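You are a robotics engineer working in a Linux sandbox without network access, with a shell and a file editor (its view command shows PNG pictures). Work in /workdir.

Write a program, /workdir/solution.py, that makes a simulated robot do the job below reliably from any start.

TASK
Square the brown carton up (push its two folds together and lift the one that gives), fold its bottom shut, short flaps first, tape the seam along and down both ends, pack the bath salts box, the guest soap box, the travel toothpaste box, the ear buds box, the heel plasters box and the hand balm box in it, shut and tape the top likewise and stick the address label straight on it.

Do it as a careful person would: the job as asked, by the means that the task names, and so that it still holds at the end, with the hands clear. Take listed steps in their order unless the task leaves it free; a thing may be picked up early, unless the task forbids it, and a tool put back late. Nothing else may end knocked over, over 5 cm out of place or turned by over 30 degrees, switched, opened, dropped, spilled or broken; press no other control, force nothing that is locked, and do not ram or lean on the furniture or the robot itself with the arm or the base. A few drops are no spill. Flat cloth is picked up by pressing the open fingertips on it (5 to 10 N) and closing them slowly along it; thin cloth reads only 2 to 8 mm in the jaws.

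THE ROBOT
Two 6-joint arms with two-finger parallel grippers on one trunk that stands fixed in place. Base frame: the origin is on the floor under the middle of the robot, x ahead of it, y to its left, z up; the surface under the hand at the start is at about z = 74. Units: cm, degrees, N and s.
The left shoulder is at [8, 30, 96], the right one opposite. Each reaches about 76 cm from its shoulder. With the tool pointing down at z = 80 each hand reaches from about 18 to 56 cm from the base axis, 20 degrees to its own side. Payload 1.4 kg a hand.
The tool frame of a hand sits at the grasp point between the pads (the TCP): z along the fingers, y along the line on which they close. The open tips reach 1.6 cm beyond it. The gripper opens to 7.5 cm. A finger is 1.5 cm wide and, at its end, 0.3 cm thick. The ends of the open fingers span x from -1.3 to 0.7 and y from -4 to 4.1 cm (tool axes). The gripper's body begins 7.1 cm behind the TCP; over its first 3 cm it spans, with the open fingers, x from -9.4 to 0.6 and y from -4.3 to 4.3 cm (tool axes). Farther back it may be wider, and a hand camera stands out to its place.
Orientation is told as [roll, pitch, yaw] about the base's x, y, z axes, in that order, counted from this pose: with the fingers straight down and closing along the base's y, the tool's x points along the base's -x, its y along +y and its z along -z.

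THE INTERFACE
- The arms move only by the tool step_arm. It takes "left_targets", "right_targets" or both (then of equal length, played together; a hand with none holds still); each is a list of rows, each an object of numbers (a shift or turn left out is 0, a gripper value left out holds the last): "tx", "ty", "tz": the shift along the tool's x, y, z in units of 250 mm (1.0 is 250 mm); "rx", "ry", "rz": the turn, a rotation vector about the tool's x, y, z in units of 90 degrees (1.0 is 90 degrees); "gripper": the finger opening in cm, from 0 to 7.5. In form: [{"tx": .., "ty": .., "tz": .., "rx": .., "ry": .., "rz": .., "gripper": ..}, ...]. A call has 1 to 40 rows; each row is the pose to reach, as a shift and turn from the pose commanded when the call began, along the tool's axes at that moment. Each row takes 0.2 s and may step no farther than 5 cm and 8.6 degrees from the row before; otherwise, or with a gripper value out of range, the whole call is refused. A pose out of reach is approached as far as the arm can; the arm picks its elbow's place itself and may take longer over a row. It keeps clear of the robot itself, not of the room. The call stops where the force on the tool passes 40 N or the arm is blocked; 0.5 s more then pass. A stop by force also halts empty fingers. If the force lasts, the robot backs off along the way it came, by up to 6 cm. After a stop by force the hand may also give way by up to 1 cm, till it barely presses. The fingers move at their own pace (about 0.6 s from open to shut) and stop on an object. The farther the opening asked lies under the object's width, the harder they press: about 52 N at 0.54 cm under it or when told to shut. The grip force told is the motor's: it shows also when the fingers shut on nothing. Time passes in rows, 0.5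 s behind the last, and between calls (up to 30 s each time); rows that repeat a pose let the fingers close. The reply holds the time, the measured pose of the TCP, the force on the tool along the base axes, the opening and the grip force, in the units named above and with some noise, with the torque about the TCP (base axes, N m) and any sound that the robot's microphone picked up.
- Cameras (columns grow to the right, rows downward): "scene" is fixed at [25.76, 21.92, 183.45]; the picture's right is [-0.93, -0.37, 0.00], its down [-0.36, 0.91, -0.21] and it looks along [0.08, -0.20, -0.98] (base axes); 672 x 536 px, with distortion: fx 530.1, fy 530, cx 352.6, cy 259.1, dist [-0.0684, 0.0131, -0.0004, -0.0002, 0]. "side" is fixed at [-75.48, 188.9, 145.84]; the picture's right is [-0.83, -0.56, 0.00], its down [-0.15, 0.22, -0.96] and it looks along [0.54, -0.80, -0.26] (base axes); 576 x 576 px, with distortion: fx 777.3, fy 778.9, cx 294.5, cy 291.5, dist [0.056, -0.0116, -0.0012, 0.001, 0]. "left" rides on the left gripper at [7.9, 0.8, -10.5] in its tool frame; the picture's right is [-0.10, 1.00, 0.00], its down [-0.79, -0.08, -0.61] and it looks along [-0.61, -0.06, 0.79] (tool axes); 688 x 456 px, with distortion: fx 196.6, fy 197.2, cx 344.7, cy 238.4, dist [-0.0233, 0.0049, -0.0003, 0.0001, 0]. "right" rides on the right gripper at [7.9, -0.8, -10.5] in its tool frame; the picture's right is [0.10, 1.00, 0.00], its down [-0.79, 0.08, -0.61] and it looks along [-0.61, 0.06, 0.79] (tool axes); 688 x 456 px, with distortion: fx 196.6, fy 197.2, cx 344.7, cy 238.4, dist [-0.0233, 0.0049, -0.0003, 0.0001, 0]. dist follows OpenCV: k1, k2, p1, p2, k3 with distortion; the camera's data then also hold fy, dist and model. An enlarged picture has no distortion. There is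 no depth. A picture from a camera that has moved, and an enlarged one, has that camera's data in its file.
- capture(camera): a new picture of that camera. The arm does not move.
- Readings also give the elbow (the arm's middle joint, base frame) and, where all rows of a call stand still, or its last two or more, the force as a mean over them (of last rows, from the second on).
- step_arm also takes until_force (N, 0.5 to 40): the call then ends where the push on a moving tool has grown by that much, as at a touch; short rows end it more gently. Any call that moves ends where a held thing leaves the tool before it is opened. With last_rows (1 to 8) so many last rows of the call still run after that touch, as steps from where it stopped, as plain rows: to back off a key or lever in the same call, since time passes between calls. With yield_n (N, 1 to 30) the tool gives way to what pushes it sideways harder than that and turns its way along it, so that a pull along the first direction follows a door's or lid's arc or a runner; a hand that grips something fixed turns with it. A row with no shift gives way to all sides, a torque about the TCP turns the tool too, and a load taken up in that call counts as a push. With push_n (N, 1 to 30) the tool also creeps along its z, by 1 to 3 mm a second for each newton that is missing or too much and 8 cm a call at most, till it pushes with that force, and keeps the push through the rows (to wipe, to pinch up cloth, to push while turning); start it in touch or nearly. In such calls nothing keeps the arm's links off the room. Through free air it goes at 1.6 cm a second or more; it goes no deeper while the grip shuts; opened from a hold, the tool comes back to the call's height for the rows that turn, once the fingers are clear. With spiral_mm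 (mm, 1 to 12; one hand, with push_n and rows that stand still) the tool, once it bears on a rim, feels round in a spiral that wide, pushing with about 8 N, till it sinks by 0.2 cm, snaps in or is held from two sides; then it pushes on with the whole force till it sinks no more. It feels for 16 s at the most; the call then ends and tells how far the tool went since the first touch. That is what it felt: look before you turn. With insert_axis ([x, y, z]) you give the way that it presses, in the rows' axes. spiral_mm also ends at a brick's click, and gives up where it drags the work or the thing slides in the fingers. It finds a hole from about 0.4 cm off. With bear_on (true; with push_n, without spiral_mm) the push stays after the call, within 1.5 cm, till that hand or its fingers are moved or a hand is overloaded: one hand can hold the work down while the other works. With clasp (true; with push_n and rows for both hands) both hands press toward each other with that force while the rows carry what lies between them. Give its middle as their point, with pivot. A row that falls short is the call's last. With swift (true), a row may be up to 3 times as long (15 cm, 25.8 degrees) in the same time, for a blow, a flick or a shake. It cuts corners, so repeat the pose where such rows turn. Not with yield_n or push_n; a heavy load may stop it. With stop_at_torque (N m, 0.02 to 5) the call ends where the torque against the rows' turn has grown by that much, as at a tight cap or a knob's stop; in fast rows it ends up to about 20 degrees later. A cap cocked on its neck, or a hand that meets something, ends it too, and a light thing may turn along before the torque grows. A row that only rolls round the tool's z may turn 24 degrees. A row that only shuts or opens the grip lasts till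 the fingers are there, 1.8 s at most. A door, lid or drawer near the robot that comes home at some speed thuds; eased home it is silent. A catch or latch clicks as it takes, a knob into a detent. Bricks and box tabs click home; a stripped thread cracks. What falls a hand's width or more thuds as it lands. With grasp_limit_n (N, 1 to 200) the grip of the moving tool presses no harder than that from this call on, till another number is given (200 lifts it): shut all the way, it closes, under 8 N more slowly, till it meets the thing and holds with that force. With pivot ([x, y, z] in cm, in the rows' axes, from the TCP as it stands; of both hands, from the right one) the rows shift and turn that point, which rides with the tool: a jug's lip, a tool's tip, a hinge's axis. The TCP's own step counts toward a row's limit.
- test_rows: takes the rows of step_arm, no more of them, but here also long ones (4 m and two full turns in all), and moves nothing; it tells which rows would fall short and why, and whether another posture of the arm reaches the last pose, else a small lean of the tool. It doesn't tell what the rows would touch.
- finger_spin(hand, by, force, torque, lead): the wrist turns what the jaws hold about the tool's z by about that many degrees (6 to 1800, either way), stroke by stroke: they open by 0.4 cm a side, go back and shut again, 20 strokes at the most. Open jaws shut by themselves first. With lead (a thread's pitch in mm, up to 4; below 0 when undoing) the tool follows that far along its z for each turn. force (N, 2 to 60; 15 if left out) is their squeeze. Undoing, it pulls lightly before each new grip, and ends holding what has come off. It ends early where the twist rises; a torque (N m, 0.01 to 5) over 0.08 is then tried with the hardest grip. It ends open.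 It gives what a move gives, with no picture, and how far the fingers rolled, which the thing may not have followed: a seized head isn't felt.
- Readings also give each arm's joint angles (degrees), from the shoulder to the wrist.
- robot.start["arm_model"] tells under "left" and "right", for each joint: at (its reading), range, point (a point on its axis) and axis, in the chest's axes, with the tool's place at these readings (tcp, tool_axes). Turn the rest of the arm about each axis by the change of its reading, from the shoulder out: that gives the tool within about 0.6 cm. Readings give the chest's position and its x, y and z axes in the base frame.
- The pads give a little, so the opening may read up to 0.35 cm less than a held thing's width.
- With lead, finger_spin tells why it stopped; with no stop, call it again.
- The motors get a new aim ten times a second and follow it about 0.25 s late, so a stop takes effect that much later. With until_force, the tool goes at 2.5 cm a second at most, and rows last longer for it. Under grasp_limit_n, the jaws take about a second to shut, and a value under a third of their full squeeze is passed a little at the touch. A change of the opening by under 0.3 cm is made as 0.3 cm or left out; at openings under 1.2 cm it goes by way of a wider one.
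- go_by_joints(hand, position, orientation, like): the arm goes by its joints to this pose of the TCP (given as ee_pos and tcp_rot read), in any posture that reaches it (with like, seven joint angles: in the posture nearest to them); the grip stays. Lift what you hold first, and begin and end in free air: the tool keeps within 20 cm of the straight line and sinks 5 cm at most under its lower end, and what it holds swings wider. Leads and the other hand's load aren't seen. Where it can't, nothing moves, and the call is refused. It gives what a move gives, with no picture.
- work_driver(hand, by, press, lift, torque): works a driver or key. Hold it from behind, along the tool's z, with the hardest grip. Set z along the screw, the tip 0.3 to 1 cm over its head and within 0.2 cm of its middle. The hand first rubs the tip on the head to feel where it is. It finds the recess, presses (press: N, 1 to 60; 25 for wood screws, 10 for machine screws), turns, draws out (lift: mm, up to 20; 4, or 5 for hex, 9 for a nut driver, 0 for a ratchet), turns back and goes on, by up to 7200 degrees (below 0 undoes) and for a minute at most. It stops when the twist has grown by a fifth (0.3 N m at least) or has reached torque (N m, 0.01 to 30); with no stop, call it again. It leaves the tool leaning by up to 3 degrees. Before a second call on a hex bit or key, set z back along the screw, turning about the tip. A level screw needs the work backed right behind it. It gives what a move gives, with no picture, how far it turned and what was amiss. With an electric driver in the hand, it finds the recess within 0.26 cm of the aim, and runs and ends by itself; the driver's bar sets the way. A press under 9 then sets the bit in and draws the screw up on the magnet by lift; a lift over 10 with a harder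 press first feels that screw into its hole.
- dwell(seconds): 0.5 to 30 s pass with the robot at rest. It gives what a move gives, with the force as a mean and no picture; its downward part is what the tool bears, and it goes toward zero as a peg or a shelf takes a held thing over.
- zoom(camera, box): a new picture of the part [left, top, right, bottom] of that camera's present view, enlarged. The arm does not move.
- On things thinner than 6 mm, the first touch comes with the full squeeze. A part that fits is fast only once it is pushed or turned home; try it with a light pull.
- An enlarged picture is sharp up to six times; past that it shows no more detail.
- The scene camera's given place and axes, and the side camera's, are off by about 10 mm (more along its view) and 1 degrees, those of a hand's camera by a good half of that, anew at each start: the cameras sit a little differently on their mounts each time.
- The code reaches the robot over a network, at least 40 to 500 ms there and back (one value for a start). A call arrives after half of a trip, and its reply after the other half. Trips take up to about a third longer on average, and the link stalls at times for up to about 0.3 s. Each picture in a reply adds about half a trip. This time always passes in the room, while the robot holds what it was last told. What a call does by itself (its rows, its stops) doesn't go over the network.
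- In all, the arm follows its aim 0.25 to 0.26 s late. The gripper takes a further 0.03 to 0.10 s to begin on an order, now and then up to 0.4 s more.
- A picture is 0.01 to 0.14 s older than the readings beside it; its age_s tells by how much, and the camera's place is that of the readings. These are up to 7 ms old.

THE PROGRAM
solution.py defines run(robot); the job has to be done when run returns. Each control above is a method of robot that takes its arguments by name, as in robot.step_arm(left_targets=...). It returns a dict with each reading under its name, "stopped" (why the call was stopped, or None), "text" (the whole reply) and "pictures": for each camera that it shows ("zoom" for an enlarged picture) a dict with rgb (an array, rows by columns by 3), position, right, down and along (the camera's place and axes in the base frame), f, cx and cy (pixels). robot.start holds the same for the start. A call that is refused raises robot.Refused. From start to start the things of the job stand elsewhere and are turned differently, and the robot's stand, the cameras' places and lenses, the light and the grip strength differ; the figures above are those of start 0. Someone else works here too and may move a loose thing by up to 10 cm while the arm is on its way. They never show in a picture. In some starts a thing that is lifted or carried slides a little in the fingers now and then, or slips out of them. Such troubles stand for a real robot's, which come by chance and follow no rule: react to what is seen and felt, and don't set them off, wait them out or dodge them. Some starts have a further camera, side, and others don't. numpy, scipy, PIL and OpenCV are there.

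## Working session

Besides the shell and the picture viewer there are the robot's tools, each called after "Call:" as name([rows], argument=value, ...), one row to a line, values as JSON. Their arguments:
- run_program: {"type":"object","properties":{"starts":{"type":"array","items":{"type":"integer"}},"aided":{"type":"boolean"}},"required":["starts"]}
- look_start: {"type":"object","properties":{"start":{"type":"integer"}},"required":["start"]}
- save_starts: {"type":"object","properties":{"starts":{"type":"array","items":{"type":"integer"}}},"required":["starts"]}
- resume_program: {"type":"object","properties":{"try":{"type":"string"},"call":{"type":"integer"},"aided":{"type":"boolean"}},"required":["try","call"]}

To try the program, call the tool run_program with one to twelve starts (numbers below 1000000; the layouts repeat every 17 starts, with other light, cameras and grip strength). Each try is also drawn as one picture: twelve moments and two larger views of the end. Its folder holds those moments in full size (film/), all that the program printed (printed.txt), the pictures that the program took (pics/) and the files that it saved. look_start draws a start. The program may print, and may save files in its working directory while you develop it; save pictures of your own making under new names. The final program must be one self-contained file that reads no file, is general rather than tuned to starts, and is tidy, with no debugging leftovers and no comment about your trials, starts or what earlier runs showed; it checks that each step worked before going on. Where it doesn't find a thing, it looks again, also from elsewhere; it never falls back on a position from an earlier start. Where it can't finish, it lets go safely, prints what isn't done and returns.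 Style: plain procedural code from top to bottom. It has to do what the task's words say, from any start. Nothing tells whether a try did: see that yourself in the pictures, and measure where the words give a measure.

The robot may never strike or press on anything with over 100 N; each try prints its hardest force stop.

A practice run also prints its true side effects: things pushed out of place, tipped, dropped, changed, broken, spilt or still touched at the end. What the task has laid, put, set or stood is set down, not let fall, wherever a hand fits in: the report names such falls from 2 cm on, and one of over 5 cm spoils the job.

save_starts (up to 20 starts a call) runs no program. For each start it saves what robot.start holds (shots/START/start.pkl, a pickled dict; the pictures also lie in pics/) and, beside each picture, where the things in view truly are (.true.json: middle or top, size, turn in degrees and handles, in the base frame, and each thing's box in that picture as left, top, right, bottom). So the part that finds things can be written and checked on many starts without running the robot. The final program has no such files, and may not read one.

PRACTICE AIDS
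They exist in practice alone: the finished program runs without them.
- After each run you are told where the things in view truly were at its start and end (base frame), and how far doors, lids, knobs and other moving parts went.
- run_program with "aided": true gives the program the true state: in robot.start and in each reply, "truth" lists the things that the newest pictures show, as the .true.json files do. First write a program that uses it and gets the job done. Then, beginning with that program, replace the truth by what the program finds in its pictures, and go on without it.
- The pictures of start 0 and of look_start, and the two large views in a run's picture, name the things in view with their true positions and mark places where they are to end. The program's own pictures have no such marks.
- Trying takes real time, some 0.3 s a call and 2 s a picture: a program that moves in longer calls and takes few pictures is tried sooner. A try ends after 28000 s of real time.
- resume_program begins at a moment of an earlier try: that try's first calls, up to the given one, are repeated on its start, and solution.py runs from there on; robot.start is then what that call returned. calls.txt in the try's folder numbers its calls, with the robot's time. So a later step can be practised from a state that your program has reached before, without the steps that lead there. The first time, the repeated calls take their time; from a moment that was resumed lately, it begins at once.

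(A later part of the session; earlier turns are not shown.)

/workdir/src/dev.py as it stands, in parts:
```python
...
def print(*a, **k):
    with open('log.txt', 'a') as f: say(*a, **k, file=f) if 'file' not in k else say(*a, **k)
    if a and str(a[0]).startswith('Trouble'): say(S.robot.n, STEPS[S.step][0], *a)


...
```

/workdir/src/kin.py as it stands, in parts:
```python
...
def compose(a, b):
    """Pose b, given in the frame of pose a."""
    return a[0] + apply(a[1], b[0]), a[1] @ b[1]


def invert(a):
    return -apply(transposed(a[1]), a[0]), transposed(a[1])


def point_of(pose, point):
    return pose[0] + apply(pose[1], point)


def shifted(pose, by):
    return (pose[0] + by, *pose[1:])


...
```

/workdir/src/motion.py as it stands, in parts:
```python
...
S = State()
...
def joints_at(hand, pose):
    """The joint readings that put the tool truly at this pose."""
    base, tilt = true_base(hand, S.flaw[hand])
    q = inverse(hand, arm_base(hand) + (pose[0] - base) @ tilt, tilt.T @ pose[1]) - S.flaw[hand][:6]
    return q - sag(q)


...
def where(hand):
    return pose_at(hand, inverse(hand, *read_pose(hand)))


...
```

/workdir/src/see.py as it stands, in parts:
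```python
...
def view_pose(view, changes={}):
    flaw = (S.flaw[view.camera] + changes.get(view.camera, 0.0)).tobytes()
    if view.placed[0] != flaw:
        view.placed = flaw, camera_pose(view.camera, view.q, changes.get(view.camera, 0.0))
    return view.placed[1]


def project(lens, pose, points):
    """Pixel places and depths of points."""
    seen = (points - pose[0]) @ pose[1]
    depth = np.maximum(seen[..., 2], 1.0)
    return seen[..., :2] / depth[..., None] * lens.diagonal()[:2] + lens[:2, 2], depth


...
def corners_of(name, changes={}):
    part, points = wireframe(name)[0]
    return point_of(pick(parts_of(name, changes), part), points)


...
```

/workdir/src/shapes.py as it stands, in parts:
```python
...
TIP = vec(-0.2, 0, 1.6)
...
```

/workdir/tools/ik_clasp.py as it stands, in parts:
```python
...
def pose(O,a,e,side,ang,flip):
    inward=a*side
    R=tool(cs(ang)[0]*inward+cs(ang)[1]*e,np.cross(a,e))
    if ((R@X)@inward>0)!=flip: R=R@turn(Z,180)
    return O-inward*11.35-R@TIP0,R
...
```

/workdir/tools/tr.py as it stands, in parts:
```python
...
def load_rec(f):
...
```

View /workdir/runs/097_start0/film.png

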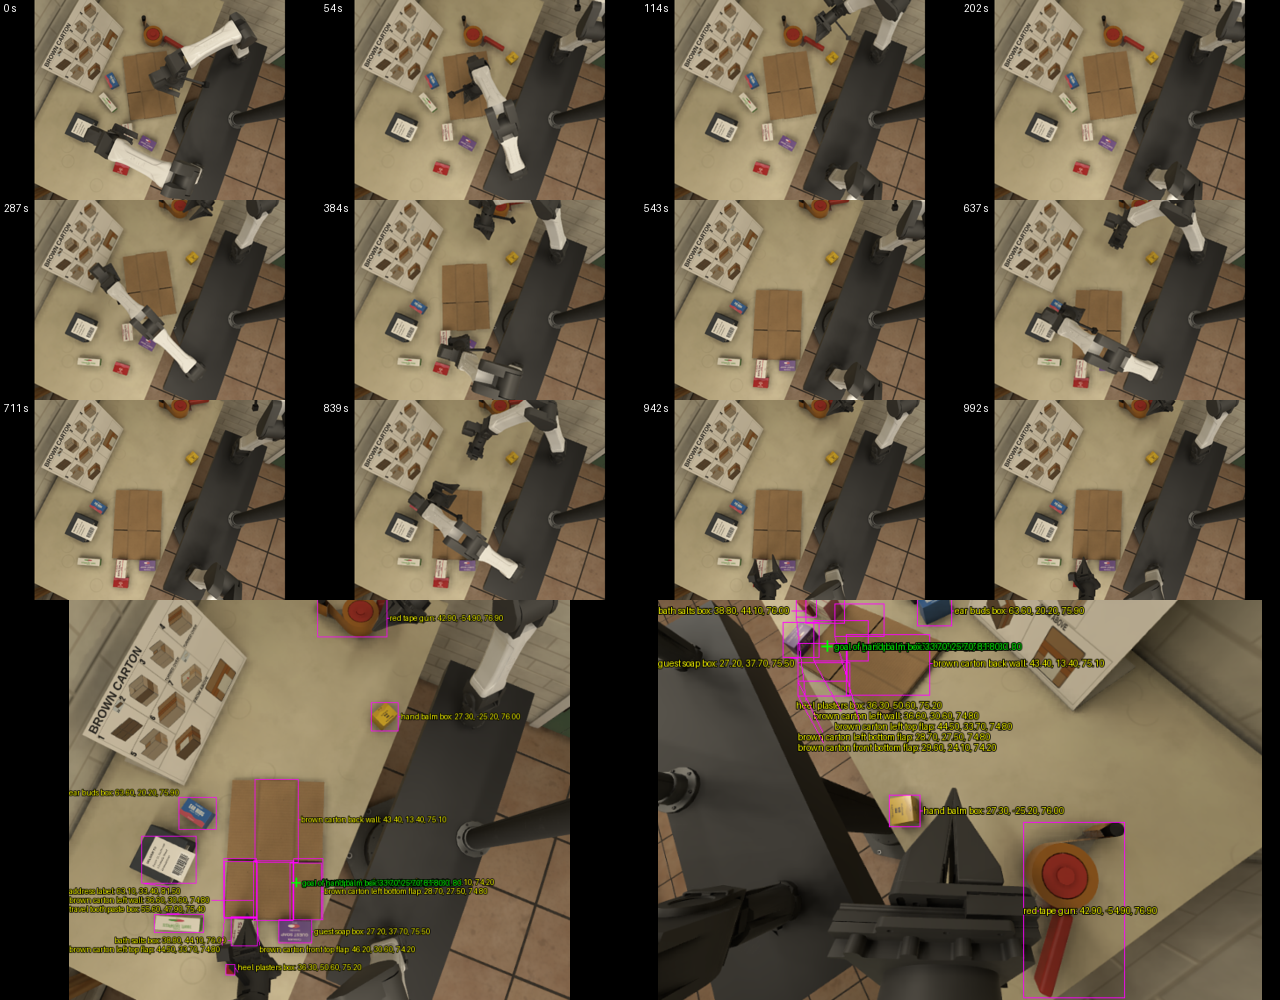

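```bash
cd /workdir && ls -lt --time-style=full-iso exp | head -12; cat exp/q4.py; for r in runs/08[4-9]* runs/09[0-6]*; do echo "$r $(wc -l < $r/printed.txt) $(head -c 150 $r/printed.txt | tr '\n' ' ')"; done
```

```text
total 244
-rw-r--r-- 1 agent agent   28 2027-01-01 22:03:31.520239621 +0000 all.py
-rw-r--r-- 1 agent agent  182 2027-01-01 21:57:05.632221174 +0000 i1.py
-rw-r--r-- 1 agent agent 1218 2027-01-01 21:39:24.488170444 +0000 t1.py
-rw-r--r-- 1 agent agent  748 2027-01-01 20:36:03.467988732 +0000 l1.py
-rw-r--r-- 1 agent agent 1771 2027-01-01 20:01:07.898880585 +0000 q4.py
-rw-r--r-- 1 agent agent 1707 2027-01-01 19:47:48.675850342 +0000 q3.py
-rw-r--r-- 1 agent agent 1111 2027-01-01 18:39:38.336499320 +0000 q2.py
-rw-r--r-- 1 agent agent 1764 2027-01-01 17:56:29.883531054 +0000 q1.py
-rw-r--r-- 1 agent agent  173 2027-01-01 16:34:37.883296230 +0000 e53.py
-rw-r--r-- 1 agent agent 1991 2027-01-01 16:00:04.347197102 +0000 e52.py
-rw-r--r-- 1 agent agent 1448 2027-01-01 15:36:42.933380429 +0000 e51.py
def folds(place, heading, angle, push, tilt, dz, roll, lean, ldown=6, out=0):
    along, frame, (c, s) = toward(heading), turn(Z, heading + 90), cos_sin(angle)
    left = place - (11 + out + 0.35 * s) * along + 0.2 * Z
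    right = place + (11 + out + 15 * c + 0.35 * s) * along + (15 * s + 0.9+dz) * Z
    way = unit(left - right)
    return {"left": placed(left, frame @ rpy(roll, -lean, 0), TIP + 3.75 * Y, -push * way * (1, 1, 0) - ldown * Z),
            "right": placed(right, frame @ turn(X, tilt) @ turn(Y, -10 - 0.3 * angle) @ TOOL_DOWN @ turn(Z, -90), FINGER_BACK + 0.65 * FINGER_SLOPE, push * way)}
def main():
    CHEAT.add('carton'); S.quiet=1
    place=flat_place(S.pose['carton'])
    move([shifted(aimed('left'),-3*Y+Z)]); fingers(left=7.5)
    for r0,r1,(tilt,dz) in itertools.product((-33,-42,-24),(0,6),((12,-.5),(5,-.1),(20,-.3))):
        F=lambda a,p,roll=r0,**k: folds(*place,a,p,tilt,dz,roll,r1,**k)
        move_both([{h:shifted(p,2*Z) for h,p in F(2,0,r0,out=1,ldown=0).items()},F(2,0,r0,out=1,ldown=2.5),F(2,8,r0,ldown=2.5)],step=0.8); out=[]
        for a,p in ((9,13),(9,16),(9,19),(9,24)):
            move_both([F(a,p)],step=1,hold=1); c=S.robot.truth.get('brown carton',{}); out.append(f"{theta(S.robot.truth)}/{c.get('centre',[0,0,74])[2]-74:.1f}")
        z=[point_of(where(h),TIP+3.75*Y*(h=='left'))[2].round(1) for h in HANDS]
        move_both([F(2,12,ldown=3)],step=1)
        if abs(place[0][1])>2:
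            place=vec(47.5,0,TABLE),-90.; move_both([F(2,12,ldown=3)],step=1)
        move_both([F(2,0,ldown=0),F(2,0,out=2,ldown=0)],step=1)
        c=S.robot.truth.get('brown carton')
        if c: place=vec(*c['centre'][:2],TABLE),c['yaw']
        print((r0,r1,tilt,dz),z,*out,c and c['centre'][1])
        if place[0][1]>8: break
runs/084_start5 13 (15, -0.6, -30, 0, 6) [74.1, 74.1] 2.0/0.2 2.0/0.3 4.2/0.2 4.1/0.2 4.0/0.2 2.0 (15, 0, -30, 0, 6) [74.1, 74.3] 2.0/0.3 2.0/0.6 2.0/0.5 2.0/0.5 2.0/0.5
runs/085_start5 18   [call 179 step_arm: stopped in row 16 (left hand): the force on the tool passed its limit at 40 N (the readings are from after the] Traceback (most 
runs/086_start5 19 (-45, 15, -0.7) [77.5, 76.7] 2.0/0.2 2.0/0.2 2.0/0.2 2.0/0.2 5.9 (-45, 15, -0.3) [74.3, 75.3] 2.0/0.2 2.0/0.5 5.4/0.2 5.4/0.2 -0.2 (-45, 15, 0.1) [77.
runs/087_start5 17 (-20, -20, 15, -0.6) [74.3, 74.9] 2.0/0.2 2.0/0.4 2.0/0.4 2.0/0.4 -0.1 (-20, -20, 5, -0.6) [74.1, 75.1] 2.0/0.2 2.0/0.5 2.0/0.5 6.2/0.2 -0.6 (-20, -20
runs/088_start5 19 (-33, 0, 12, -0.5) [74.5, 75.1] 2.0/0.5 5.6/0.2 5.6/0.2 5.5/0.2 -0.1 (-33, 0, 5, -0.1) [74.4, 75.5] 2.0/0.5 5.9/0.2 5.9/0.2 5.9/0.2 -0.3 (-33, 0, 20, 
runs/089_start5 25 406 first_good 1 2.0 406 lay (array([50., -7., 74.]), -44) 2.0 1.1 Traceback (most recent call last):   File "solution.py", line 2653, in run     main
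runs/090_start5 32 406 first_good 1 2.0 406 lay (array([50., -7., 74.]), -44) 2.0 1.1 420 carried th=87.4 bb=90 bt=-2 ft=2 lb=90 lt=21 [48.6, -7.7, 74.4] -45.0 2 427 TRA
runs/091_start5 32 406 first_good 1 2.0 406 lay (array([50., -7., 74.]), -44) 2.6 1.1 420 carried th=87.4 bb=90 bt=-2 ft=2 lb=90 lt=22 [48.4, -7.6, 74.4] -45.0 2 427 TRA
runs/092_start5 11 406 first_good 1 2.0 406 lay (array([50., -7., 74.]), -44) 2.6 1.1 423 carried th=87.4 bb=90 bt=-3 fb=90 ft=2 lb=90 lt=22 [48.3, -7.7, 74.5] -45.0 2 4
runs/093_start5 137 406 first_good 1 2.0 406 lay (array([50., -7., 74.]), -44) 2.6 410 first_good 1 0.5 410 press 0.5 (hd -78 lean 48 q [ 36.  41. -78.]) 419 carried th=8
runs/094_start5 2 887 TRACK true [46.3 -9.7 79.2] hd -32 up [-0. -0.  1.] th 88 bb=90 bt=90 ft=90 lt=90 rt=90 | prior (2.2,-4.0,0.0) hd -5.6 sh 0  | seen (-0.0,-0.1,0.0
runs/095_start5 21 789 SEEN gun -0.1,0.2,-2 moved 0.2 793 SEEN gun 0.1,-0.0,1 moved 0.3 800 INHAND gun prior [-0.2 -0.1  0.5] seen [-0.3 -0.2  0.4] turned 4.6 802 TRACK 
runs/096_start5 15 887 TRACK true [46.3 -9.6 79.2] hd -32 up [-0. -0.  1.] th 88 bb=90 bt=90 fb=90 ft=90 lb=90 lt=90 rt=90 | prior (2.2,-4.0,-0.0) hd -5.7 sh 0  | seen (
```

```bash
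cd /workdir && for r in 084 086 087 088; do echo == $r; cat runs/${r}_start5/printed.txt | cut -c1-150; done; grep -n "square\|slid\|pushed\|th=" runs/080_start5/printed.txt | head -30 | cut -c1-200
```

```text
== 084
(15, -0.6, -30, 0, 6) [74.1, 74.1] 2.0/0.2 2.0/0.3 4.2/0.2 4.1/0.2 4.0/0.2 2.0
(15, 0, -30, 0, 6) [74.1, 74.3] 2.0/0.3 2.0/0.6 2.0/0.5 2.0/0.5 2.0/0.5 2.0
(15, 0.4, -30, 0, 6) [74.1, 74.7] 2.0/0.2 2.0/0.2 2.0/0.2 2.0/0.2 2.0/0.2 2.0
(5, -0.6, -30, 0, 6) [74.1, 73.9] 2.0/0.2 2.0/0.4 5.9/0.2 5.8/0.2 5.7/0.2 2.0
(5, 0, -30, 0, 6) [74.1, 74.0] 2.0/0.4 2.0/0.7 2.0/0.7 2.0/0.7 2.0/0.7 2.0
(5, 0.4, -30, 0, 6) [74.1, 74.4] 2.0/0.4 2.0/0.7 2.0/0.7 2.0/0.7 2.0/0.6 2.0
(-5, -0.3, -30, 0, 6) [74.1, 74.1] 2.0/0.3 2.0/0.4 2.0/0.3 2.0/0.3 2.0/0.3 2.0
(25, -0.3, -30, 0, 6) [74.1, 74.3] 2.0/0.2 3.1/0.2 3.1/0.2 2.7/0.2 2.2/0.2 2.0
(10, -0.3, -15, 0, 6) [74.2, 74.1] 2.0/0.2 2.0/0.5 2.0/0.5 2.0/0.5 2.0/0.5 2.0
(10, -0.3, -45, 0, 6) [74.1, 74.1] 2.0/0.2 2.0/0.5 5.9/0.2 5.9/0.2 5.9/0.2 2.0
(10, -0.3, -30, 0.3, 0) [77.1, 74.1] 2.0/0.2 2.0/0.2 2.0/0.2 2.0/0.2 2.0/0.2 2.0
(10, -0.3, -30, 0, 1) [75.2, 74.9] 2.0/0.3 2.0/0.2 2.0/0.2 2.0/0.2 2.0/0.2 2.0
== checkpoint end at call 262 t=558.9
== 086
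(-45, 15, -0.7) [77.5, 76.7] 2.0/0.2 2.0/0.2 2.0/0.2 2.0/0.2 5.9
(-45, 15, -0.3) [74.3, 75.3] 2.0/0.2 2.0/0.5 5.4/0.2 5.4/0.2 -0.2
(-45, 15, 0.1) [77.1, 77.2] 2.0/0.2 2.0/0.2 2.0/0.2 2.0/0.2 6.0
(-45, 5, -0.7) [74.7, 75.3] 2.0/0.2 2.0/0.4 2.0/0.5 2.0/0.5 -0.3
(-45, 5, -0.3) [77.1, 76.6] 2.0/0.2 2.0/0.2 2.0/0.2 2.0/0.2 6.1
(-45, 5, 0.1) [77.2, 76.9] 2.0/0.2 2.0/0.2 2.0/0.2 2.0/0.2 6.3
(-30, 15, -0.7) [78.2, 76.6] 2.0/0.2 2.0/0.2 2.0/0.2 2.0/0.2 12.6
(-30, 15, -0.3) [77.9, 77.1] 2.0/0.2 2.0/0.2 2.0/0.2 2.0/0.2 13.3
(-30, 15, 0.1) [77.9, 77.4] 2.0/0.2 2.0/0.2 2.0/0.2 2.0/0.2 9.0
(-30, 5, -0.7) [74.4, 75.2] 2.0/0.2 2.0/0.4 2.1/0.4 4.6/0.2 -0.2
(-30, 5, -0.3) [78.0, 76.7] 2.0/0.2 2.0/0.2 2.0/0.2 2.0/0.2 9.0
(-30, 5, 0.1) [78.0, 77.0] 2.0/0.2 2.0/0.2 2.0/0.2 2.0/0.2 15.3
(-55, 15, -0.7) [76.3, 76.8] 2.0/0.2 2.0/0.2 2.0/0.2 2.0/0.2 12.3
(-55, 15, -0.3) [76.4, 77.0] 2.0/0.2 2.0/0.2 2.0/0.2 2.0/0.2 12.8
(-55, 15, 0.1) [76.4, 77.3] 2.0/0.2 2.0/0.2 2.0/0.2 2.0/0.2 11.2
(-55, 5, -0.7) [76.3, 76.2] 2.0/0.2 2.0/0.2 2.0/0.2 2.0/0.2 12.3
(-55, 5, -0.3) [76.3, 76.7] 2.0/0.2 2.0/0.2 2.0/0.2 2.0/0.2 12.4
(-55, 5, 0.1) [76.3, 77.0] 2.0/0.2 2.0/0.2 2.0/0.2 2.0/0.2 8.5
== checkpoint end at call 294 t=683.6
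== 087
(-20, -20, 15, -0.6) [74.3, 74.9] 2.0/0.2 2.0/0.4 2.0/0.4 2.0/0.4 -0.1
(-20, -20, 5, -0.6) [74.1, 75.1] 2.0/0.2 2.0/0.5 2.0/0.5 6.2/0.2 -0.6
(-20, -20, 15, -0.1) [74.1, 75.3] 2.0/0.2 2.0/0.5 2.0/0.5 5.9/0.2 -0.6
(-20, -20, 5, -0.1) [74.1, 75.4] 2.0/0.2 2.0/0.5 2.0/0.5 5.6/0.2 -0.7
(-15, -35, 15, -0.6) [74.2, 74.8] 2.0/0.3 2.0/0.5 2.0/0.5 2.0/0.5 -1.6
(-15, -35, 5, -0.6) [74.2, 75.0] 2.0/0.2 2.0/0.6 2.0/0.6 2.0/0.6 -2.0
(-15, -35, 15, -0.1) [74.2, 75.2] 2.0/0.2 2.0/0.5 2.0/0.5 2.0/0.5 -2.0
(-15, -35, 5, -0.1) [74.2, 75.3] 2.0/0.2 2.0/0.5 2.0/0.5 2.0/0.5 -1.9
(-28, -28, 15, -0.6) [74.2, 75.0] 2.0/0.2 2.0/0.4 2.0/0.4 5.5/0.2 -2.8
(-28, -28, 5, -0.6) [74.2, 75.2] 2.0/0.2 2.0/0.5 2.0/0.5 6.6/0.2 -0.7
(-28, -28, 15, -0.1) [74.1, 75.4] 2.0/0.2 2.0/0.5 2.0/0.5 6.0/0.2 -0.9
(-28, -28, 5, -0.1) [74.1, 75.8] 2.0/0.2 2.0/0.5 2.0/0.5 6.6/0.2 -1.0
(-12, -12, 15, -0.6) [74.0, 75.2] 2.0/0.2 2.0/0.5 2.0/0.5 5.9/0.2 -2.0
(-12, -12, 5, -0.6) [74.0, 75.3] 2.0/0.2 2.0/0.5 2.0/0.5 2.0/0.5 -2.2
(-12, -12, 15, -0.1) [74.0, 75.6] 2.0/0.2 2.0/0.6 2.0/0.5 2.0/0.5 -1.4
(-12, -12, 5, -0.1) [74.0, 75.6] 2.0/0.2 2.0/0.5 2.0/0.5 2.0/0.5 -1.7
== checkpoint end at call 292 t=592.4
== 088
(-33, 0, 12, -0.5) [74.5, 75.1] 2.0/0.5 5.6/0.2 5.6/0.2 5.5/0.2 -0.1
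(-33, 0, 5, -0.1) [74.4, 75.5] 2.0/0.5 5.9/0.2 5.9/0.2 5.9/0.2 -0.3
(-33, 0, 20, -0.3) [74.4, 75.2] 2.0/0.4 5.4/0.2 5.4/0.2 5.4/0.2 -1.0
(-33, 6, 12, -0.5) [74.4, 75.2] 2.0/0.5 5.9/0.2 5.9/0.2 5.9/0.2 -1.8
(-33, 6, 5, -0.1) [74.3, 75.2] 2.0/0.6 2.0/0.6 2.0/0.5 2.0/0.5 -2.0
(-33, 6, 20, -0.3) [74.5, 75.1] 2.0/0.4 2.0/0.4 5.2/0.2 5.3/0.2 -2.7
(-42, 0, 12, -0.5) [74.4, 75.1] 2.0/0.5 5.7/0.2 5.7/0.2 5.7/0.2 -0.6
(-42, 0, 5, -0.1) [74.4, 75.7] 2.0/0.5 6.8/0.2 6.8/0.2 6.8/0.2 -0.8
(-42, 0, 20, -0.3) [74.2, 75.3] 2.0/0.5 2.0/0.5 2.0/0.5 5.9/0.2 -1.4
(-42, 6, 12, -0.5) [74.3, 75.2] 2.0/0.5 2.0/0.5 6.1/0.2 6.2/0.2 -2.0
(-42, 6, 5, -0.1) [74.3, 75.7] 2.0/0.5 2.0/0.5 6.6/0.2 6.7/0.2 -2.2
(-42, 6, 20, -0.3) [74.3, 75.4] 2.0/0.5 3.1/0.4 6.2/0.2 6.2/0.2 -1.2
(-24, 0, 12, -0.5) [74.2, 75.1] 2.0/0.5 2.0/0.5 2.0/0.5 2.0/0.5 -2.0
(-24, 0, 5, -0.1) [74.1, 75.7] 2.0/0.6 2.0/0.6 2.0/0.6 2.0/0.6 -2.3
(-24, 0, 20, -0.3) [74.2, 75.2] 2.0/0.5 2.0/0.5 2.0/0.5 5.5/0.2 -1.0
(-24, 6, 12, -0.5) [74.2, 75.2] 2.0/0.5 2.0/0.5 2.0/0.5 6.1/0.2 -1.7
(-24, 6, 5, -0.1) [74.2, 75.6] 2.0/0.5 2.0/0.6 2.0/0.5 6.7/0.2 -2.0
(-24, 6, 20, -0.3) [74.2, 75.2] 2.0/0.5 2.0/0.5 2.0/0.5 5.5/0.2 -2.4
== checkpoint end at call 309 t=616.7
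36:170 slid th=2.0  [50.0, 4.0, 74.2] -92.0 0
37:171 2.0 th=2.0  [49.9, 4.0, 74.2] -92.0 0
38:172 9.0 th=2.0  [49.4, 3.9, 74.4] -94.0 1
39:173 16.0 th=2.0  [49.2, 3.9, 74.7] -95.0 3
40:174 30.0 th=2.0  [49.3, 4.0, 75.7] -95.0 7
41:175 50.0 th=2.0  [49.4, 4.2, 76.8] -94.0 14
42:176 70.0 th=2.0  [49.5, 6.4, 77.9] -92.0 20
54:  File "solution.py", line 1626, in square_up
```

```bash
cd /workdir && ls old old/* | head -40; ls runs | tr '\n' ' '; ls start0/pics
```

```text
old/dev_ctx10.py

old:
dev_ctx10.py
src1
src2

old/src1:
ORDER
dev.py
kin.py
motion.py
plan.py
shapes.py

old/src2:
ORDER
dev.py
find.py
fold.py
kin.py
motion.py
pack.py
plan.py
see.py
shapes.py
tape.py
turn.py
002_start5 003_start5 004_start5 005_start12 006_start3 006_start5 006_start9 007_start3 008_start5 009_start5 010_start5 011_start5 012_start5 013_start5 014_start5 015_start5 016_start5 017_start5 018_start5 019_start5 020_start5 021_start5 022_start5 023_start5 024_start5 025_start5 026_start5 027_start5 028_start5 029_start5 030_start5 031_start5 032_start5 033_start5 034_start5 035_start5 036_start20 036_start5 037_start5 038_start5 039_start5 040_start5 041_start5 042_start5 043_start5 044_start5 045_start5 046_start5 047_start5 048_start5 049_start5 050_start5 051_start5 052_start5 053_start5 054_start5 055_start5 056_start5 057_start5 058_start5 059_start5 060_start5 061_start5 062_start5 063_start5 064_start5 065_start5 066_start5 067_start5 068_start5 069_start5 070_start5 071_start5 072_start5 073_start5 074_start5 075_start5 077_start0 077_start10 077_start12 077_start14 077_start4 077_start5 078_start1 078_start11 078_start13 078_start15 078_start16 078_start2 078_start3 078_start6 078_start7 078_start8 078_start9 079_start5 080_start5 081_start5 082_start5 083_start5 084_start5 085_start5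 086_start5 087_start5 088_start5 089_start5 090_start5 091_start5 092_start5 093_start5 094_start5 095_start5 096_start5 097_start0 097_start1 097_start12 097_start2 097_start3 097_start8 000_left.json
000_left.png
000_right.json
000_right.png
000_scene.json
000_scene.png
000_side.json
000_side.png
```

```bash
cd /workdir && for s in 12 2 3; do echo == $s; sed -n '/checkpoint 02/,/checkpoint 03/p' runs/097_start$s/log.txt | grep -v TRACK | cut -c1-170 | head -42; done
```

```text
== 12
DONE lay the tape gun ready cpu 1 == checkpoint 02 at call 83 t=245.7
86 SEEN heel  -0.2,0.3,0 moved 0.2
87 shift heel plasters box left [1.5 1.5 0.7] (hd 67 lean 18 q [ 42. -16. -75.]) (hd 13 lean 18 q [27.  1.  1.]) [48.  40.  75.2]
95 SEEN heel  -0.1,0.1,-1 moved 6.2
95 TROUBLE Trouble('the heel plasters box has moved') @ clear_table:2498 > clear_away:2411 > shift_box:2301 > take_box:2263 > stayed:1276 > require:191  th=2.0  [49.0, 7.
Trouble: the heel plasters box has moved
106 SEEN heel  -0.2,0.2,1 moved 0.2
107 shift heel plasters box left [1.5 1.5 0.7] (hd 67 lean 18 q [ 53. -16. -72.]) (hd 13 lean 18 q [27.  1.  1.]) [48.  40.  75.2]
112 SEEN heel  -0.2,0.2,1 moved 0.1
114 gap 4.9 5.0
123 SEEN heel  -0.3,0.2,-0 moved 0.8
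125 SEEN hand  -0.0,0.1,-1 moved 0.1
126 shift hand balm box right [1.5 1.5 0.5] (hd -5 lean 42 q [21.  9.  9.]) (hd -97 lean 42 q [ 65.  42. 102.]) [ 52. -36.  76.]
130 SEEN hand  0.2,0.2,-0 moved 0.2
132 gap 5.5 5.6
141 SEEN hand  -0.1,-0.0,0 moved 0.5
144 SEEN ear b -0.1,0.0,-0 moved 0.1
145 shift ear buds box left [ 0.2  1.5 -0.2] (hd -53 lean 49 q [25. 25. 38.]) (hd -3 lean 48 q [-33.   1.   2.]) [48.  28.  75.9]
151 SEEN ear b 0.0,-0.0,-0 moved 0.1
153 gap 0.0 4.8
153 TROUBLE Trouble('the fingers missed the ear buds box') @ clear_table:2498 > clear_away:2411 > shift_box:2301 > take_box:2267 > require:191  th=2.0  [49.0, 7.5, 74.2] 
Trouble: the fingers missed the ear buds box
166 SEEN ear b -0.1,0.0,-0 moved 0.1
167 shift ear buds box left [ 0.2  1.5 -0.2] (hd -53 lean 49 q [25. 25. 38.]) (hd -3 lean 48 q [-33.   1.   2.]) [48.  28.  75.9]
173 SEEN ear b -0.0,0.1,-0 moved 0.1
175 gap 0.0 4.8
175 TROUBLE Trouble('the fingers missed the ear buds box') @ clear_table:2498 > clear_away:2411 > shift_box:2301 > take_box:2267 > require:191  th=2.0  [49.0, 7.5, 74.2] 
Trouble: the fingers missed the ear buds box
188 SEEN ear b -0.1,0.1,-0 moved 0.1
189 shift ear buds box left [ 0.2  1.5 -0.2] (hd -53 lean 49 q [25. 25. 38.]) (hd -3 lean 48 q [-33.   1.   2.]) [48.  28.  75.9]
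195 SEEN ear b 0.0,0.2,-1 moved 0.2
197 gap 0.0 4.8
197 TROUBLE Trouble('the fingers missed the ear buds box') @ clear_table:2498 > clear_away:2411 > shift_box:2301 > take_box:2267 > require:191  th=2.0  [49.0, 7.5, 74.2] 
Trouble: the fingers missed the ear buds box
== checkpoint end at call 206 t=458.8
== 2
DONE lay the tape gun ready cpu 1 == checkpoint 02 at call 83 t=234.1
86 SEEN hand  -0.2,-0.1,1 moved 0.2
87 shift hand balm box right [ 1.5  1.5 -0.1] (hd 72 lean 24 q [ 37. -25. -88.]) (hd -25 lean 24 q [ 1. -1.  1.]) [ 36. -44.  76.]
92 SEEN hand  -0.1,-0.1,3 moved 0.2
94 gap 4.8 4.8
102 SEEN hand  1.0,-0.8,1 moved 0.3
104 SEEN heel  0.1,-0.2,-0 moved 0.0
105 shift heel plasters box left [0.6 1.4 0.5] (hd 62 lean 42 q [ 63. -42. -89.]) (hd 13 lean 42 q [-24.  -0.  -0.]) [48.  40.  75.2]
110 SEEN heel  0.1,0.1,0 moved 0.3
112 gap 5.5 5.0
120 SEEN heel  -0.1,0.0,-1 moved 0.7
123 SEEN guest -0.1,-0.1,-0 moved 0.1
124 shift guest soap box left [1.5 1.5 0.3] (hd -65 lean 24 q [11. 15. 37.]) (hd -7 lean 24 q [19. -0. -0.]) [52.  24.  75.5]
133 SEEN guest 0.2,-0.4,1 moved 10.3
133 TROUBLE Trouble('the guest soap box has moved') @ clear_table:2498 > clear_away:2411 > shift_box:2301 > take_box:2263 > stayed:1276 > require:191  th=2.0  [49.2, -9.2
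Trouble: the guest soap box has moved
145 SEEN guest -0.1,-0.1,-0 moved 0.4
146 shift guest soap box left [1.5 1.5 0.5] (hd -68 lean 24 q [26. 18. 48.]) (hd -7 lean 24 q [19. -0. -0.]) [52.  24.  75.5]
152 SEEN guest 0.1,-0.3,-0 moved 0.3
154 gap 5.2 5.2
164 SEEN guest -0.1,0.0,1 moved 1.1
167 SEEN trave -0.0,-0.2,0 moved 0.1
168 shift travel toothpaste box left [-0.1  1.3 -0.1] (hd -51 lean 49 q [22. 21. 32.]) (hd 2 lean 48 q [-11.  -0.  -0.]) [64.  32.  75.4]
174 SEEN trave 0.1,-0.1,0 moved 0.2
176 gap 0.0 3.4
176 TROUBLE Trouble('the fingers missed the travel toothpaste box') @ clear_table:2498 > clear_away:2411 > shift_box:2301 > take_box:2267 > require:191  th=2.0  [49.2, -9
Trouble: the fingers missed the travel toothpaste box
189 SEEN trave -0.0,-0.2,0 moved 0.2
190 shift travel toothpaste box left [-0.1  1.3 -0.1] (hd -51 lean 49 q [22. 21. 32.]) (hd 2 lean 48 q [-11.  -0.  -0.]) [64.  32.  75.4]
196 SEEN trave 0.2,0.0,-0 moved 0.3
198 gap 3.7 3.4
207 SEEN trave -0.1,-0.0,-0 moved 0.5
DONE make room cpu 23 == checkpoint 03 at call 208 t=463.4
== 3
DONE lay the tape gun ready cpu 1 == checkpoint 02 at call 82 t=260.8
85 SEEN trave -0.1,0.2,-0 moved 0.1
86 shift travel toothpaste box left [1.  1.5 0.1] (hd -70 lean 48 q [27. 39. 42.]) (hd 20 lean 48 q [-38.  -0.  -4.]) [44.  44.  75.4]
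91 SEEN trave -0.1,0.2,-0 moved 0.0
93 gap 3.4 3.4
102 SEEN trave -0.1,0.4,1 moved 0.4
105 SEEN ear b -0.0,0.1,0 moved 0.1
106 shift ear buds box right [1.1 1.2 0.3] (hd -36 lean 49 q [41. 41. 57.]) (hd -7 lean 48 q [-23.  -1.  -8.]) [ 56.  -36.   75.9]
114 SEEN ear b 0.2,-0.0,-0 moved 6.1
114 TROUBLE Trouble('the ear buds box has moved') @ clear_table:2498 > clear_away:2411 > shift_box:2301 > take_box:2263 > stayed:1276 > require:191  th=2.0  [43.6, 1.1, 7
Trouble: the ear buds box has moved
125 SEEN ear b 0.0,0.0,-0 moved 0.1
126 shift ear buds box right [0.8 1.5 0.3] (hd -25 lean 49 q [25. 29. 37.]) (hd -7 lean 48 q [-21.  -1.  -8.]) [ 56.  -36.   75.9]
131 SEEN ear b 0.1,0.1,0 moved 0.1
133 gap 5.0 4.8
142 SEEN ear b -0.1,0.1,0 moved 0.4
DONE make room cpu 10 == checkpoint 03 at call 143 t=382.2
```

```bash
cd /workdir && cat src/find.py
```

```text
# ---------------------------------------------------------------- finding things and calibrating

def thing(colours, parts, height, width=5.0, round=(), solid=None, anchor=np.zeros(3)):
    """Its colours and parts, the height of its frame, the width and middle of its patch of colour, and the blocks to keep clear of."""
    return SimpleNamespace(colours=colours, parts=parts, height=height, width=width, round=round, solid=solid or parts, anchor=anchor)


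BOX_SIZES = {"heel plasters box": (7.5, 5.0, 2.4), "travel toothpaste box": (11.5, 3.4, 2.8), "guest soap box": (8.2, 5.2, 3.0),
             "bath salts box": (8.8, 5.2, 4.0), "hand balm box": (5.6, 4.8, 4.0), "ear buds box": (7.8, 4.8, 3.8)}
BOX_COLOURS = ("red pink", "white green", "purple", "white pink", "yellow", "blue pink")
LABEL = block((0, 0, 0), (3.8, 5.7, 0.02))
THINGS = {
    "carton": thing("brown tape", carton_shape(90.0, (0.0,) * 8), TABLE + 0.62, 25),
    "leaflet": thing("white brown tape", [block((0, -2.95, 0), (21, 0.2, 14.85), turn(X, -26.8))], 87.3),
    "gun": thing("red tape", [block((-9, -1.7, -0.4), (6.35, 1.1, 2.1)), block((3.6, 0.9, 0.1), (5.3, 5.3, 2.4)),
                              block((3.6, 0.9, 2.55), (3.65, 3.65, 0.05)), block((14.17, -5.05, 0.1), (1.2, 1.2, 2.6))], 76.9, 10,
                 round=(1, 2, 3), anchor=vec(3.6, 0.9, 0)),
    "label": thing("white", [LABEL], 81.5, 8, solid=[LABEL, block((0, 2.6, -3.8), (6, 5.9, 3.7))]),
    **{name: thing(colours, [block((0, 0, 0), np.array(size) / 2)], TABLE + size[2] / 2)
       for (name, size), colours in zip(BOX_SIZES.items(), BOX_COLOURS)}}
ON_TABLE = np.array([1.0, 1, 0, 0, 0, 4])
FLAW_SPREAD = {"scene": np.array([0.7, 0.7, 2.0, 0.8, 0.8, 0.8]),
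               **{hand: np.array([0.4, 0.4, 0.5, 2.2, 1.5, 3.5, 0.4, 0.4, 1.1, 0.4, 0.4, 0.4, 0.2, 0.25, 0.3, 0.2, 0.4, 0]) for hand in HANDS}}
UNKNOWN = [block((70, 0, 78), (52, 80, 4.5)), block((75, 0, 90), (15, 60, 14))]
# Postures of the left arm from which its camera sees the table; the right arm takes their mirror images.
SURVEY = np.array([(35, 6, 152, -50, 70, 86), (8, 28, 120, 75, 65, -99), (25, 30, 102, 76, 56, 54), (-45, 44, 74, 77, -19, 73),
                   (-44, 57, 47, 69, -23, 108), (-51, 54, 37, 75, -34, -91), (-64, 14, 158, -75, -27, -99), (-66, -1, 158, -40, -76, 47)], float)


def note(name, pose):
    if name == "carton":
        note_carton(pose)
    else:
        S.pose[name], S.blocks[name] = pose[:2], blocks_at(pose, THINGS[name].solid)


def forget(name):
    if name in S.pose:
        S.former[name] = S.pose.pop(name)
    for key in CARTON_PARTS if name == "carton" else [name]:
        S.blocks.pop(key, None)


def surroundings(name, by=3.0):
    """Points round a thing, that far out."""
    return (corners_of(name)[:, None] + by * vec(*grid((-1, 1), (-1, 1), (-0.3, 0.3)))).reshape(-1, 3)


def without_others(view, name):
    """A view with all known things but one left out."""
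    taken = sum((silhouette(view, known, corners_of(known))[0] for known in THINGS if known in S.pose and known != name), np.uint8(~view.free))
    return SimpleNamespace(**{**vars(view), "free": view.free & (cv2.dilate(taken, np.ones((2, 2))) == 0)})


def colour_votes(views, places, colours):
    """For each place of a grid, in how many views it has one of these colours and in how many it is in sight."""
    votes = 0
    for view in views:
        pixels, depth = project(view.coarse, view_pose(view), places)
        layers = np.dstack([share_of(view, colours) * view.free, view.free])
        votes = votes + cv2.remap(layers, pixels.astype(np.float32), None, cv2.INTER_LINEAR) * (depth > 5)[..., None]
    return votes


def patches(views, name):
    """Places where the views have a patch of a thing's colours."""
    places = vec(*np.meshgrid(np.arange(10, 92), np.arange(-72, 72)), THINGS[name].height)
    votes = colour_votes(views, places, THINGS[name].colours)
    near, wide = (cv2.GaussianBlur(votes[..., 0] / (votes[..., 1] + 0.2), (0, 0), k * THINGS[name].width) for k in (0.35, 1.0))
    peaks = (near - wide == cv2.dilate(near - wide, np.ones((5, 5)))) & (near - wide > 0.04)
    return places[peaks][np.argsort((wide - near)[peaks])[:6]]


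def quality_of(views, name):
    quality, in_sight = likeness(views, name)
    return quality @ in_sight / (in_sight.sum() + 0.05)


def find(name, views, axes=turn(Z, np.arange(0, 180, 30.0)), places=None):
    """Search views for a thing that is turned about one of these ways; gives how well it fits, or 0."""
    whole, views, tries, results = views, [without_others(view, name) for view in views], [], [(0, None)]
    for place, R in itertools.product(patches(views, name) if places is None else places, axes):
        S.pose[name] = place - R @ THINGS[name].anchor, R
        tries.append((outline_score(views, [name]), S.pose[name]))
    starts = []
    for _, S.pose[name] in sorted(tries, key=lambda one: -one[0])[:4]:
        climb(lambda changes: outline_score(views, [name], changes), name, 2 * ON_TABLE)
        starts.append(S.pose[name])
    if name in S.former:
        starts += [(S.former[name][0], turn(Z, by) @ S.former[name][1]) for by in ((0, 90) if name in BOX_SIZES else (0,))]
    for S.pose[name] in starts:
        if quality_of(views, name) > 0.2:
            edges = snap_to_edges(whole, [name], {name: 3 * ON_TABLE}, (1.5, 1.2, 0.8, 0.5, 0.35, 0.35))[name]
            fit = quality_of(views, name) + 2 * edges
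            results.append((fit * (fit > 1.3), S.pose[name]))
    fit, pose = max(results, key=lambda one: one[0])
    S.pose.pop(name, None)
    if fit:
        note(name, pose)
    else:
        forget(name)
    return fit


def flat_axes(heading):
    """The carton's axes when it lies on its front wall with its bottom to the robot."""
    along = toward(heading)
    return axes_of(along, -Z, np.cross(along, -Z))


HINTS = {"carton": [flat_axes(np.arange(-135, -44, 15.0))], "label": [turn(Z, np.arange(-150, -29, 30.0))],
         "leaflet": [turn(Z, vec(-90)), vec(*grid(np.arange(66, 100, 6), np.arange(-30, 31, 10), 87.3))],
         "gun": [turn(Z, np.arange(0, 360, 20.0))]}


RESTING = np.concatenate([turn(Z, np.arange(0, 360, 30.0)) @ R for R in (np.eye(3), turn(X, 180), turn(X, -90), turn(Y, 90))])


def find_all(views):
    """Search views for all things that are not known yet; of the two white boxes, the one that fits better comes first."""
    white = {name: 0 for name in BOX_SIZES if "white" in THINGS[name].colours and name not in S.pose}
    for name in THINGS:
        if name not in S.pose and name not in white:
            find(name, views, *HINTS.get(name, ()))
    for name in white:
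        white[name] = find(name, views)
        forget(name)
    for name in sorted(white, key=white.get, reverse=True):
        find(name, views)


def found():
    return [name for name in THINGS if name in S.pose]


def calibrate(scene_views, hand_views):
    """Fit the flaws of arms and cameras and the places of all things to the views; gives the things that fit badly or are missing."""
    def fit_all(*reaches):
        return snap_to_edges(views, found(), {**FLAW_SPREAD, **{name: 3 * ON_TABLE for name in found()}}, reaches)

    views = scene_views + hand_views
    find_all(scene_views)
    if len(found()) < 3:
        return list(THINGS)
    for hand in HANDS:
        own = [view for view in hand_views if view.camera == hand]
        climb(lambda changes: outline_score(own, found(), changes), hand, np.r_[2, 2, 2, 3, 3, 3, np.zeros(12)], 2)
    shares = fit_all(2.0, 1.6, 1.2, 0.8, 0.5)
    doubtful = ["hand balm box"] + [name for name in THINGS if shares.get(name, 0) < 0.7]
    for _ in range(3):
        for name in doubtful:
            forget(name)
        find_all(views)
        shares = fit_all(1.2, 1.0, 0.8, 0.6, 0.5, 0.35, 0.35)
        doubtful = [name for name in THINGS if shares.get(name, 0) < 0.55]
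        if not doubtful:
            break
    dbg(' '.join(f'{k[:2]}{x*100:.0f}' for k, x in shares.items()))
    return doubtful


def survey_poses(hand):
    return [posture(hand, q) for q in SURVEY]


def survey():
    """Look at the table from above and from both hands, to find the things and the flaws of arms and cameras."""
    for name in THINGS:
        forget(name)
    S.blocks["unknown"] = UNKNOWN
    fingers(left=0, right=0)
    park(*sorted(HANDS, key=lambda hand: -abs(where(hand)[0][1])))
    scene_views, hand_views = shoot("scene"), []
    for hand in HANDS:
        for pose in survey_poses(hand):
            go(hand, pose)
            rest()
            hand_views += shoot(hand)
        park(hand)
    del S.blocks["unknown"]
    missing = [name for name in calibrate(scene_views, hand_views) if name not in S.pose]
    require(not missing, "found no " + ", ".join(missing))
    S.near_edge, S.home = min(corners_of(name)[:, 0].min() for name in THINGS), S.pose["gun"]
    S.seen = carton_state()


def views_of(name):
    """Enlarged views of a thing from all the cameras that face it."""
    return [view for camera in S.wide for view in shoot(camera, surroundings(name))]


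def viewpoint(hand, points, normal):
    """A pose from which a hand's camera sees points of a surface as squarely as it can, past its own fingers."""
    rng, mount, middle = np.random.default_rng(0), true_mount(hand), points.mean(0)
    eyes = middle + rng.uniform(14, 30, (6000, 1)) * unit(normal + 0.5 * Z + rng.normal(0, 0.5, (6000, 3)))
    R = ORIENTATIONS[rng.integers(len(ORIENTATIONS), size=6000)]
    poses = eyes - R @ mount[0], R
    sight = unit(((points[:, None] - eyes)[..., None, :] @ R @ mount[1])[..., 0, :])
    past = (sight[..., 2] > 0.7) & ((sight[..., 1] < -0.15) | (abs(sight[..., 0]) > 0.4))
    poses, facing = pick(poses, past.all(0)), unit(eyes - middle)[past.all(0)] @ normal
    margins = margin(hand, poses, riding(hand), room(), arm_now(other(hand)))
    return pick(poses, np.argmax(np.minimum(margins, 3) + facing))


def search(name):
    """Find a thing that is not where it was: from here, with the arms out of the way, and then from elsewhere."""
    forget(name)
    views = [view for camera in S.wide for view in shoot(camera)]
    for hand, pose in [(hand, PARK[hand]) for hand in HANDS] + [pair for poses in zip(*map(survey_poses, HANDS)) for pair in zip(HANDS, poses)]:
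        if find(name, views, *HINTS.get(name, ())):
            return
        if margin(hand, pose, riding(hand), room(), arm_now(other(hand))) > 1:
            go(hand, pose)
            views += shoot(hand) + (shoot("scene") if pose is PARK[hand] else [])
    raise Trouble(f"the {name} is nowhere to be seen")


def relocate(name):
    """Look anew at a thing that lies on the table; gives the shift and turn by which it was found off."""
    before = S.pose.get(name) or S.former[name]
    if name == "carton":
        track()
    elif name not in S.pose or snap_to_edges(views_of(name), [name], {name: ON_TABLE})[name] < 0.55:
        search(name)
    return compose(S.pose[name], invert(before))


def stayed(name):
    """Look at a thing that a hand has come near to; gives the small move of it that was seen."""
    before, hands = S.pose[name], dict(S.sent)
    moved_by = relocate(name)
    same = all(S.sent[hand] is hands[hand] for hand in HANDS)
    require(same and norm(S.pose[name][0] - before[0]) < 1.2 and angle_between(S.pose[name][1], before[1]) < 8, f"the {name} has moved")
    return moved_by


def swing_flap(views, flap):
    """Set a flap to the angle at which the views show its edges best."""
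    others, now = others_than("carton"), S.flaps.get(flap, 0.0)
    own = wireframe("carton")[1][0] == 3 + CARTON_PARTS.index(flap)

    def support(angle):
        change = np.r_[np.zeros(7), [(angle - now) * (one == flap) for one in FLAPS]]
        profiles = [edge_profiles(view, "carton", {"carton": change}, 0.4, others) for view in views]
        contrast = np.concatenate([contrast[own[k], 4:-4].max(1) for k, _, contrast, _, _ in profiles])
        return (contrast / (contrast + 0.08) - 0.45).sum() - abs(angle - now) / 25

    S.flaps[flap] = max(np.r_[now, np.arange(-10.0, 101, 4)], key=support)


def fit_carton(flaps):
    """How well the carton fits new views of it, and its state."""
    views = views_of("carton")
    climb(lambda changes: outline_score(views, ["carton"], changes), "carton", np.r_[1.5 * ON_TABLE, 6.0])
    snap_to_edges(views, ["carton"], {"carton": np.r_[2 * ON_TABLE, 8.0, np.zeros(8)]}, (1.2, 0.8, 0.5))
    for flap in flaps:
        swing_flap(views, flap)
    spread = np.r_[2 * ON_TABLE, 8.0, [5.0 * (flap in flaps) for flap in FLAPS]]
    return snap_to_edges(views, ["carton"], {"carton": spread}, (0.5, 0.35, 0.35))["carton"], carton_state()


def track(*flaps):
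    """Look anew at the carton: its place, its shear and the angles of these flaps.

    If it is not as expected, search for it on any side: from here, and then with the arms out of the way."""
    expected = carton_state()
    fits = [fit_carton(flaps)]
    for hands in ((), HANDS):
        if max(fit for fit, _ in fits) < 0.6:
            suppose(expected)
            park(*hands)
            views = [view for camera in S.wide for view in shoot(camera)]
            for state in (expected, S.seen):
                suppose(state)
                if find("carton", views, RESTING if S.shear > 55 else flat_axes(np.arange(-180, 0, 15.0))):
                    fits.append(fit_carton(flaps))
    fit, state = max(fits, key=lambda one: one[0])
    suppose(state if fit > 0.45 else expected)
    require(fit > 0.45, "the carton is not to be made out")
    S.seen = state
    return fit


def take_up(hand, name, grip, balls):
    forget(name)
    S.held[hand], S.grip[hand], S.carried[hand] = name, grip, moved(balls, invert(grip))


def empty_hand(hand):
    for table in (S.grip, S.carried, S.load):
        table.pop(hand, None)
    return S.held.pop(hand)


def let_go(hand, pose, opening):
    """Open the fingers from the thing that they have set down at this pose."""
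    note(empty_hand(hand), pose)
    fingers(**{hand: opening}, grasp_limit_n=200)


def look_in_hand(hand):
    """Measure how a thing sits in the hand that holds it."""
    name, before = S.held[hand], S.grip[hand]
    require(gap(hand) > 1.2, f"the {name} has slipped out")
    S.pose[name] = compose(where(hand), invert(before))
    views, spread = views_of(name), np.array([0.6, 0.6, 0.6, 4, 4, 4])
    fit = snap_to_edges(views, [name], {name: spread})[name]
    if fit < 0.6:
        climb(lambda changes: outline_score(views, [name], changes), name, 2 * spread)
        fit = snap_to_edges(views, [name], {name: spread})[name]
    dbg('in hand fit', 100 * fit)
    if fit > 0.5:
        S.grip[hand] = compose(invert(S.pose[name]), where(hand))
        S.carried[hand] = moved(moved(S.carried[hand], before), invert(S.grip[hand]))
    del S.pose[name]
    S.blocks.pop(name, None)
```

```bash
cd /workdir && cat tools/tr.py | head -30; cat tools/lib.py; ls runs/097_start12 | tr '\n' ' '; sed -n 148,156p runs/097_start12/calls.txt | cut -c1-250; ls runs/097_start12/pics | tail -25 | tr '\n' ' '
```

```text
"""offline replay of recorded carton tracks"""
exec(open('/workdir/tools/lib.py').read())
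import glob,sys,copy
def load_rec(f):
    global views_of
    L=pickle.load(open(f,'rb')); S.__dict__.update(copy.deepcopy(L['prior'])); S.robot=None
    V=[]
    for r in L['rec'][:3]:
        S.now=r['now']; V.append(_make_view(r['camera'],dict(r['pic'],rgb=cv2.imdecode(r['pic']['rgb'],1))))
    views_of=lambda name:V
    return L,V,carton_truth(L['truth'])
import os
os.chdir('/workdir')
_src=''.join(open(f'src/{p}.py').read() for p in open('src/ORDER').read().split())+open('src/dev.py').read()
exec(compile(_src,'lib','exec'))
S.flaw={h:np.zeros(18) for h in HANDS}; S.goal,S.load,S.carried,S.pose,S.blocks,S.flaps,S.held,S.grip=({} for _ in range(8))
calls.txt ck_01.pkl ck_02.pkl ck_end.pkl film film.png log.txt pics printed.txt rec_0067_relocate.pkl rec_0071_relocate.pkl rec_0083_relocate.pkl rec_0086_relocate.pkl rec_0095_relocate.pkl rec_0101_track.pkl rec_0106_relocate.pkl rec_0112_relocate.pkl rec_0123_relocate.pkl rec_0125_relocate.pkl rec_0130_relocate.pkl rec_0141_relocate.pkl rec_0144_relocate.pkl rec_0151_relocate.pkl rec_0161_track.pkl rec_0166_relocate.pkl rec_0173_relocate.pkl rec_0183_track.pkl rec_0188_relocate.pkl rec_0195_relocate.pkl rec_0205_track.pkl solution.py 148 356.2 s step_arm
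149 356.5 s zoom
150 356.9 s zoom
151 357.4 s zoom
152 359.3 s step_arm
153 365.7 s step_arm
154 367.4 s dwell
155 370.4 s step_arm
156 375.8 s step_arm
215_scene.png 216_scene.json 216_scene.png 217_zoom.json 217_zoom.png 218_zoom.json 218_zoom.png 219_zoom.json 219_zoom.png 220_scene.json 220_scene.png 224_zoom.json 224_zoom.png 225_zoom.json 225_zoom.png 226_zoom.json 226_zoom.png 235_zoom.json 235_zoom.png 236_zoom.json 236_zoom.png 237_zoom.json 237_zoom.png 238_scene.json 238_scene.png 
```

```bash
cd /workdir && cat > tmp/b1.py <<'E'
exec(open('/workdir/tools/tr.py').read()); print=say
ims=[]
for f,name,hand in (('runs/097_start12/rec_0151_relocate.pkl','ear buds box','left'),('runs/097_start2/rec_0174_relocate.pkl','travel toothpaste box','left'),('runs/097_start1/rec_0113_relocate.pkl','ear buds box','right')):
    L,V,_=load_rec(f)
    B=S.pose[name]; H=shifted(where(hand),-4*Z); G=shifted(S.goal[hand][:2],-4*Z)
    rel=compose(invert(B),G)
    print(name,'pads in box frame',[point_of(rel,TIP+s*3.5*Y).round(1) for s in (-1,1)],'y',rel[1][:,1].round(2),'z',rel[1][:,2].round(2),'lag',(G[0]-H[0]).round(1),'q',joints_at(hand,G).round(0), 'flaw',S.flaw[hand][:6].round(1))
    for v in V:
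        if v.camera==hand:
            im=np.clip(v.rgb-8,0,255).astype(np.uint8).copy()
            for u in project(v.lens,view_pose(v),corners_of(name))[0]: cv2.circle(im,tuple(map(int,u)),3,(0,255,0),-1)
            for s in (-1,1):
                u=project(v.lens,view_pose(v),point_of(where(hand),TIP+s*3.5*Y))[0]; cv2.circle(im,tuple(map(int,u)),4,(255,0,0),-1)
            ims.append(cv2.resize(im,(int(im.shape[1]*380/im.shape[0]),380)))
Image.fromarray(np.hstack(ims)).save('tmp/a.png')
E
export OMP_NUM_THREADS=1 OPENBLAS_NUM_THREADS=1; python3 tmp/b1.py
```

```text
ear buds box pads in box frame [array([ 0.9,  3.5, -0.1]), array([ 2.3, -3.3,  1.1])] y [ 0.2  -0.96  0.17] z [-0.7  -0.27 -0.66] lag [-0.3  0.  -0.3] q [-20.  79.  35.  25.  25.  38.] flaw [-0.2 -0.2 -0.4 -2.8 -1.2 -1.9]
travel toothpaste box pads in box frame [array([-2. ,  2.8, -0.6]), array([ 2. , -2.8,  0.6])] y [ 0.58 -0.8   0.17] z [-0.53 -0.53 -0.66] lag [-0.3 -0.1 -0.5] q [-22.  81.  32.  22.  21.  32.] flaw [ 0.   0.2 -0.3 -0.9  0.2  0.4]
ear buds box pads in box frame [array([ 0.8, -3.5,  0.5]), array([0.8, 3.5, 0.5])] y [0. 1. 0.] z [ 0.74  0.   -0.67] lag [-0.2 -0.  -0.5] q [24. 78. 36. 15.  1.  4.] flaw [ 0.   0.2  0.3  2.7  0.7 -1.6]
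```

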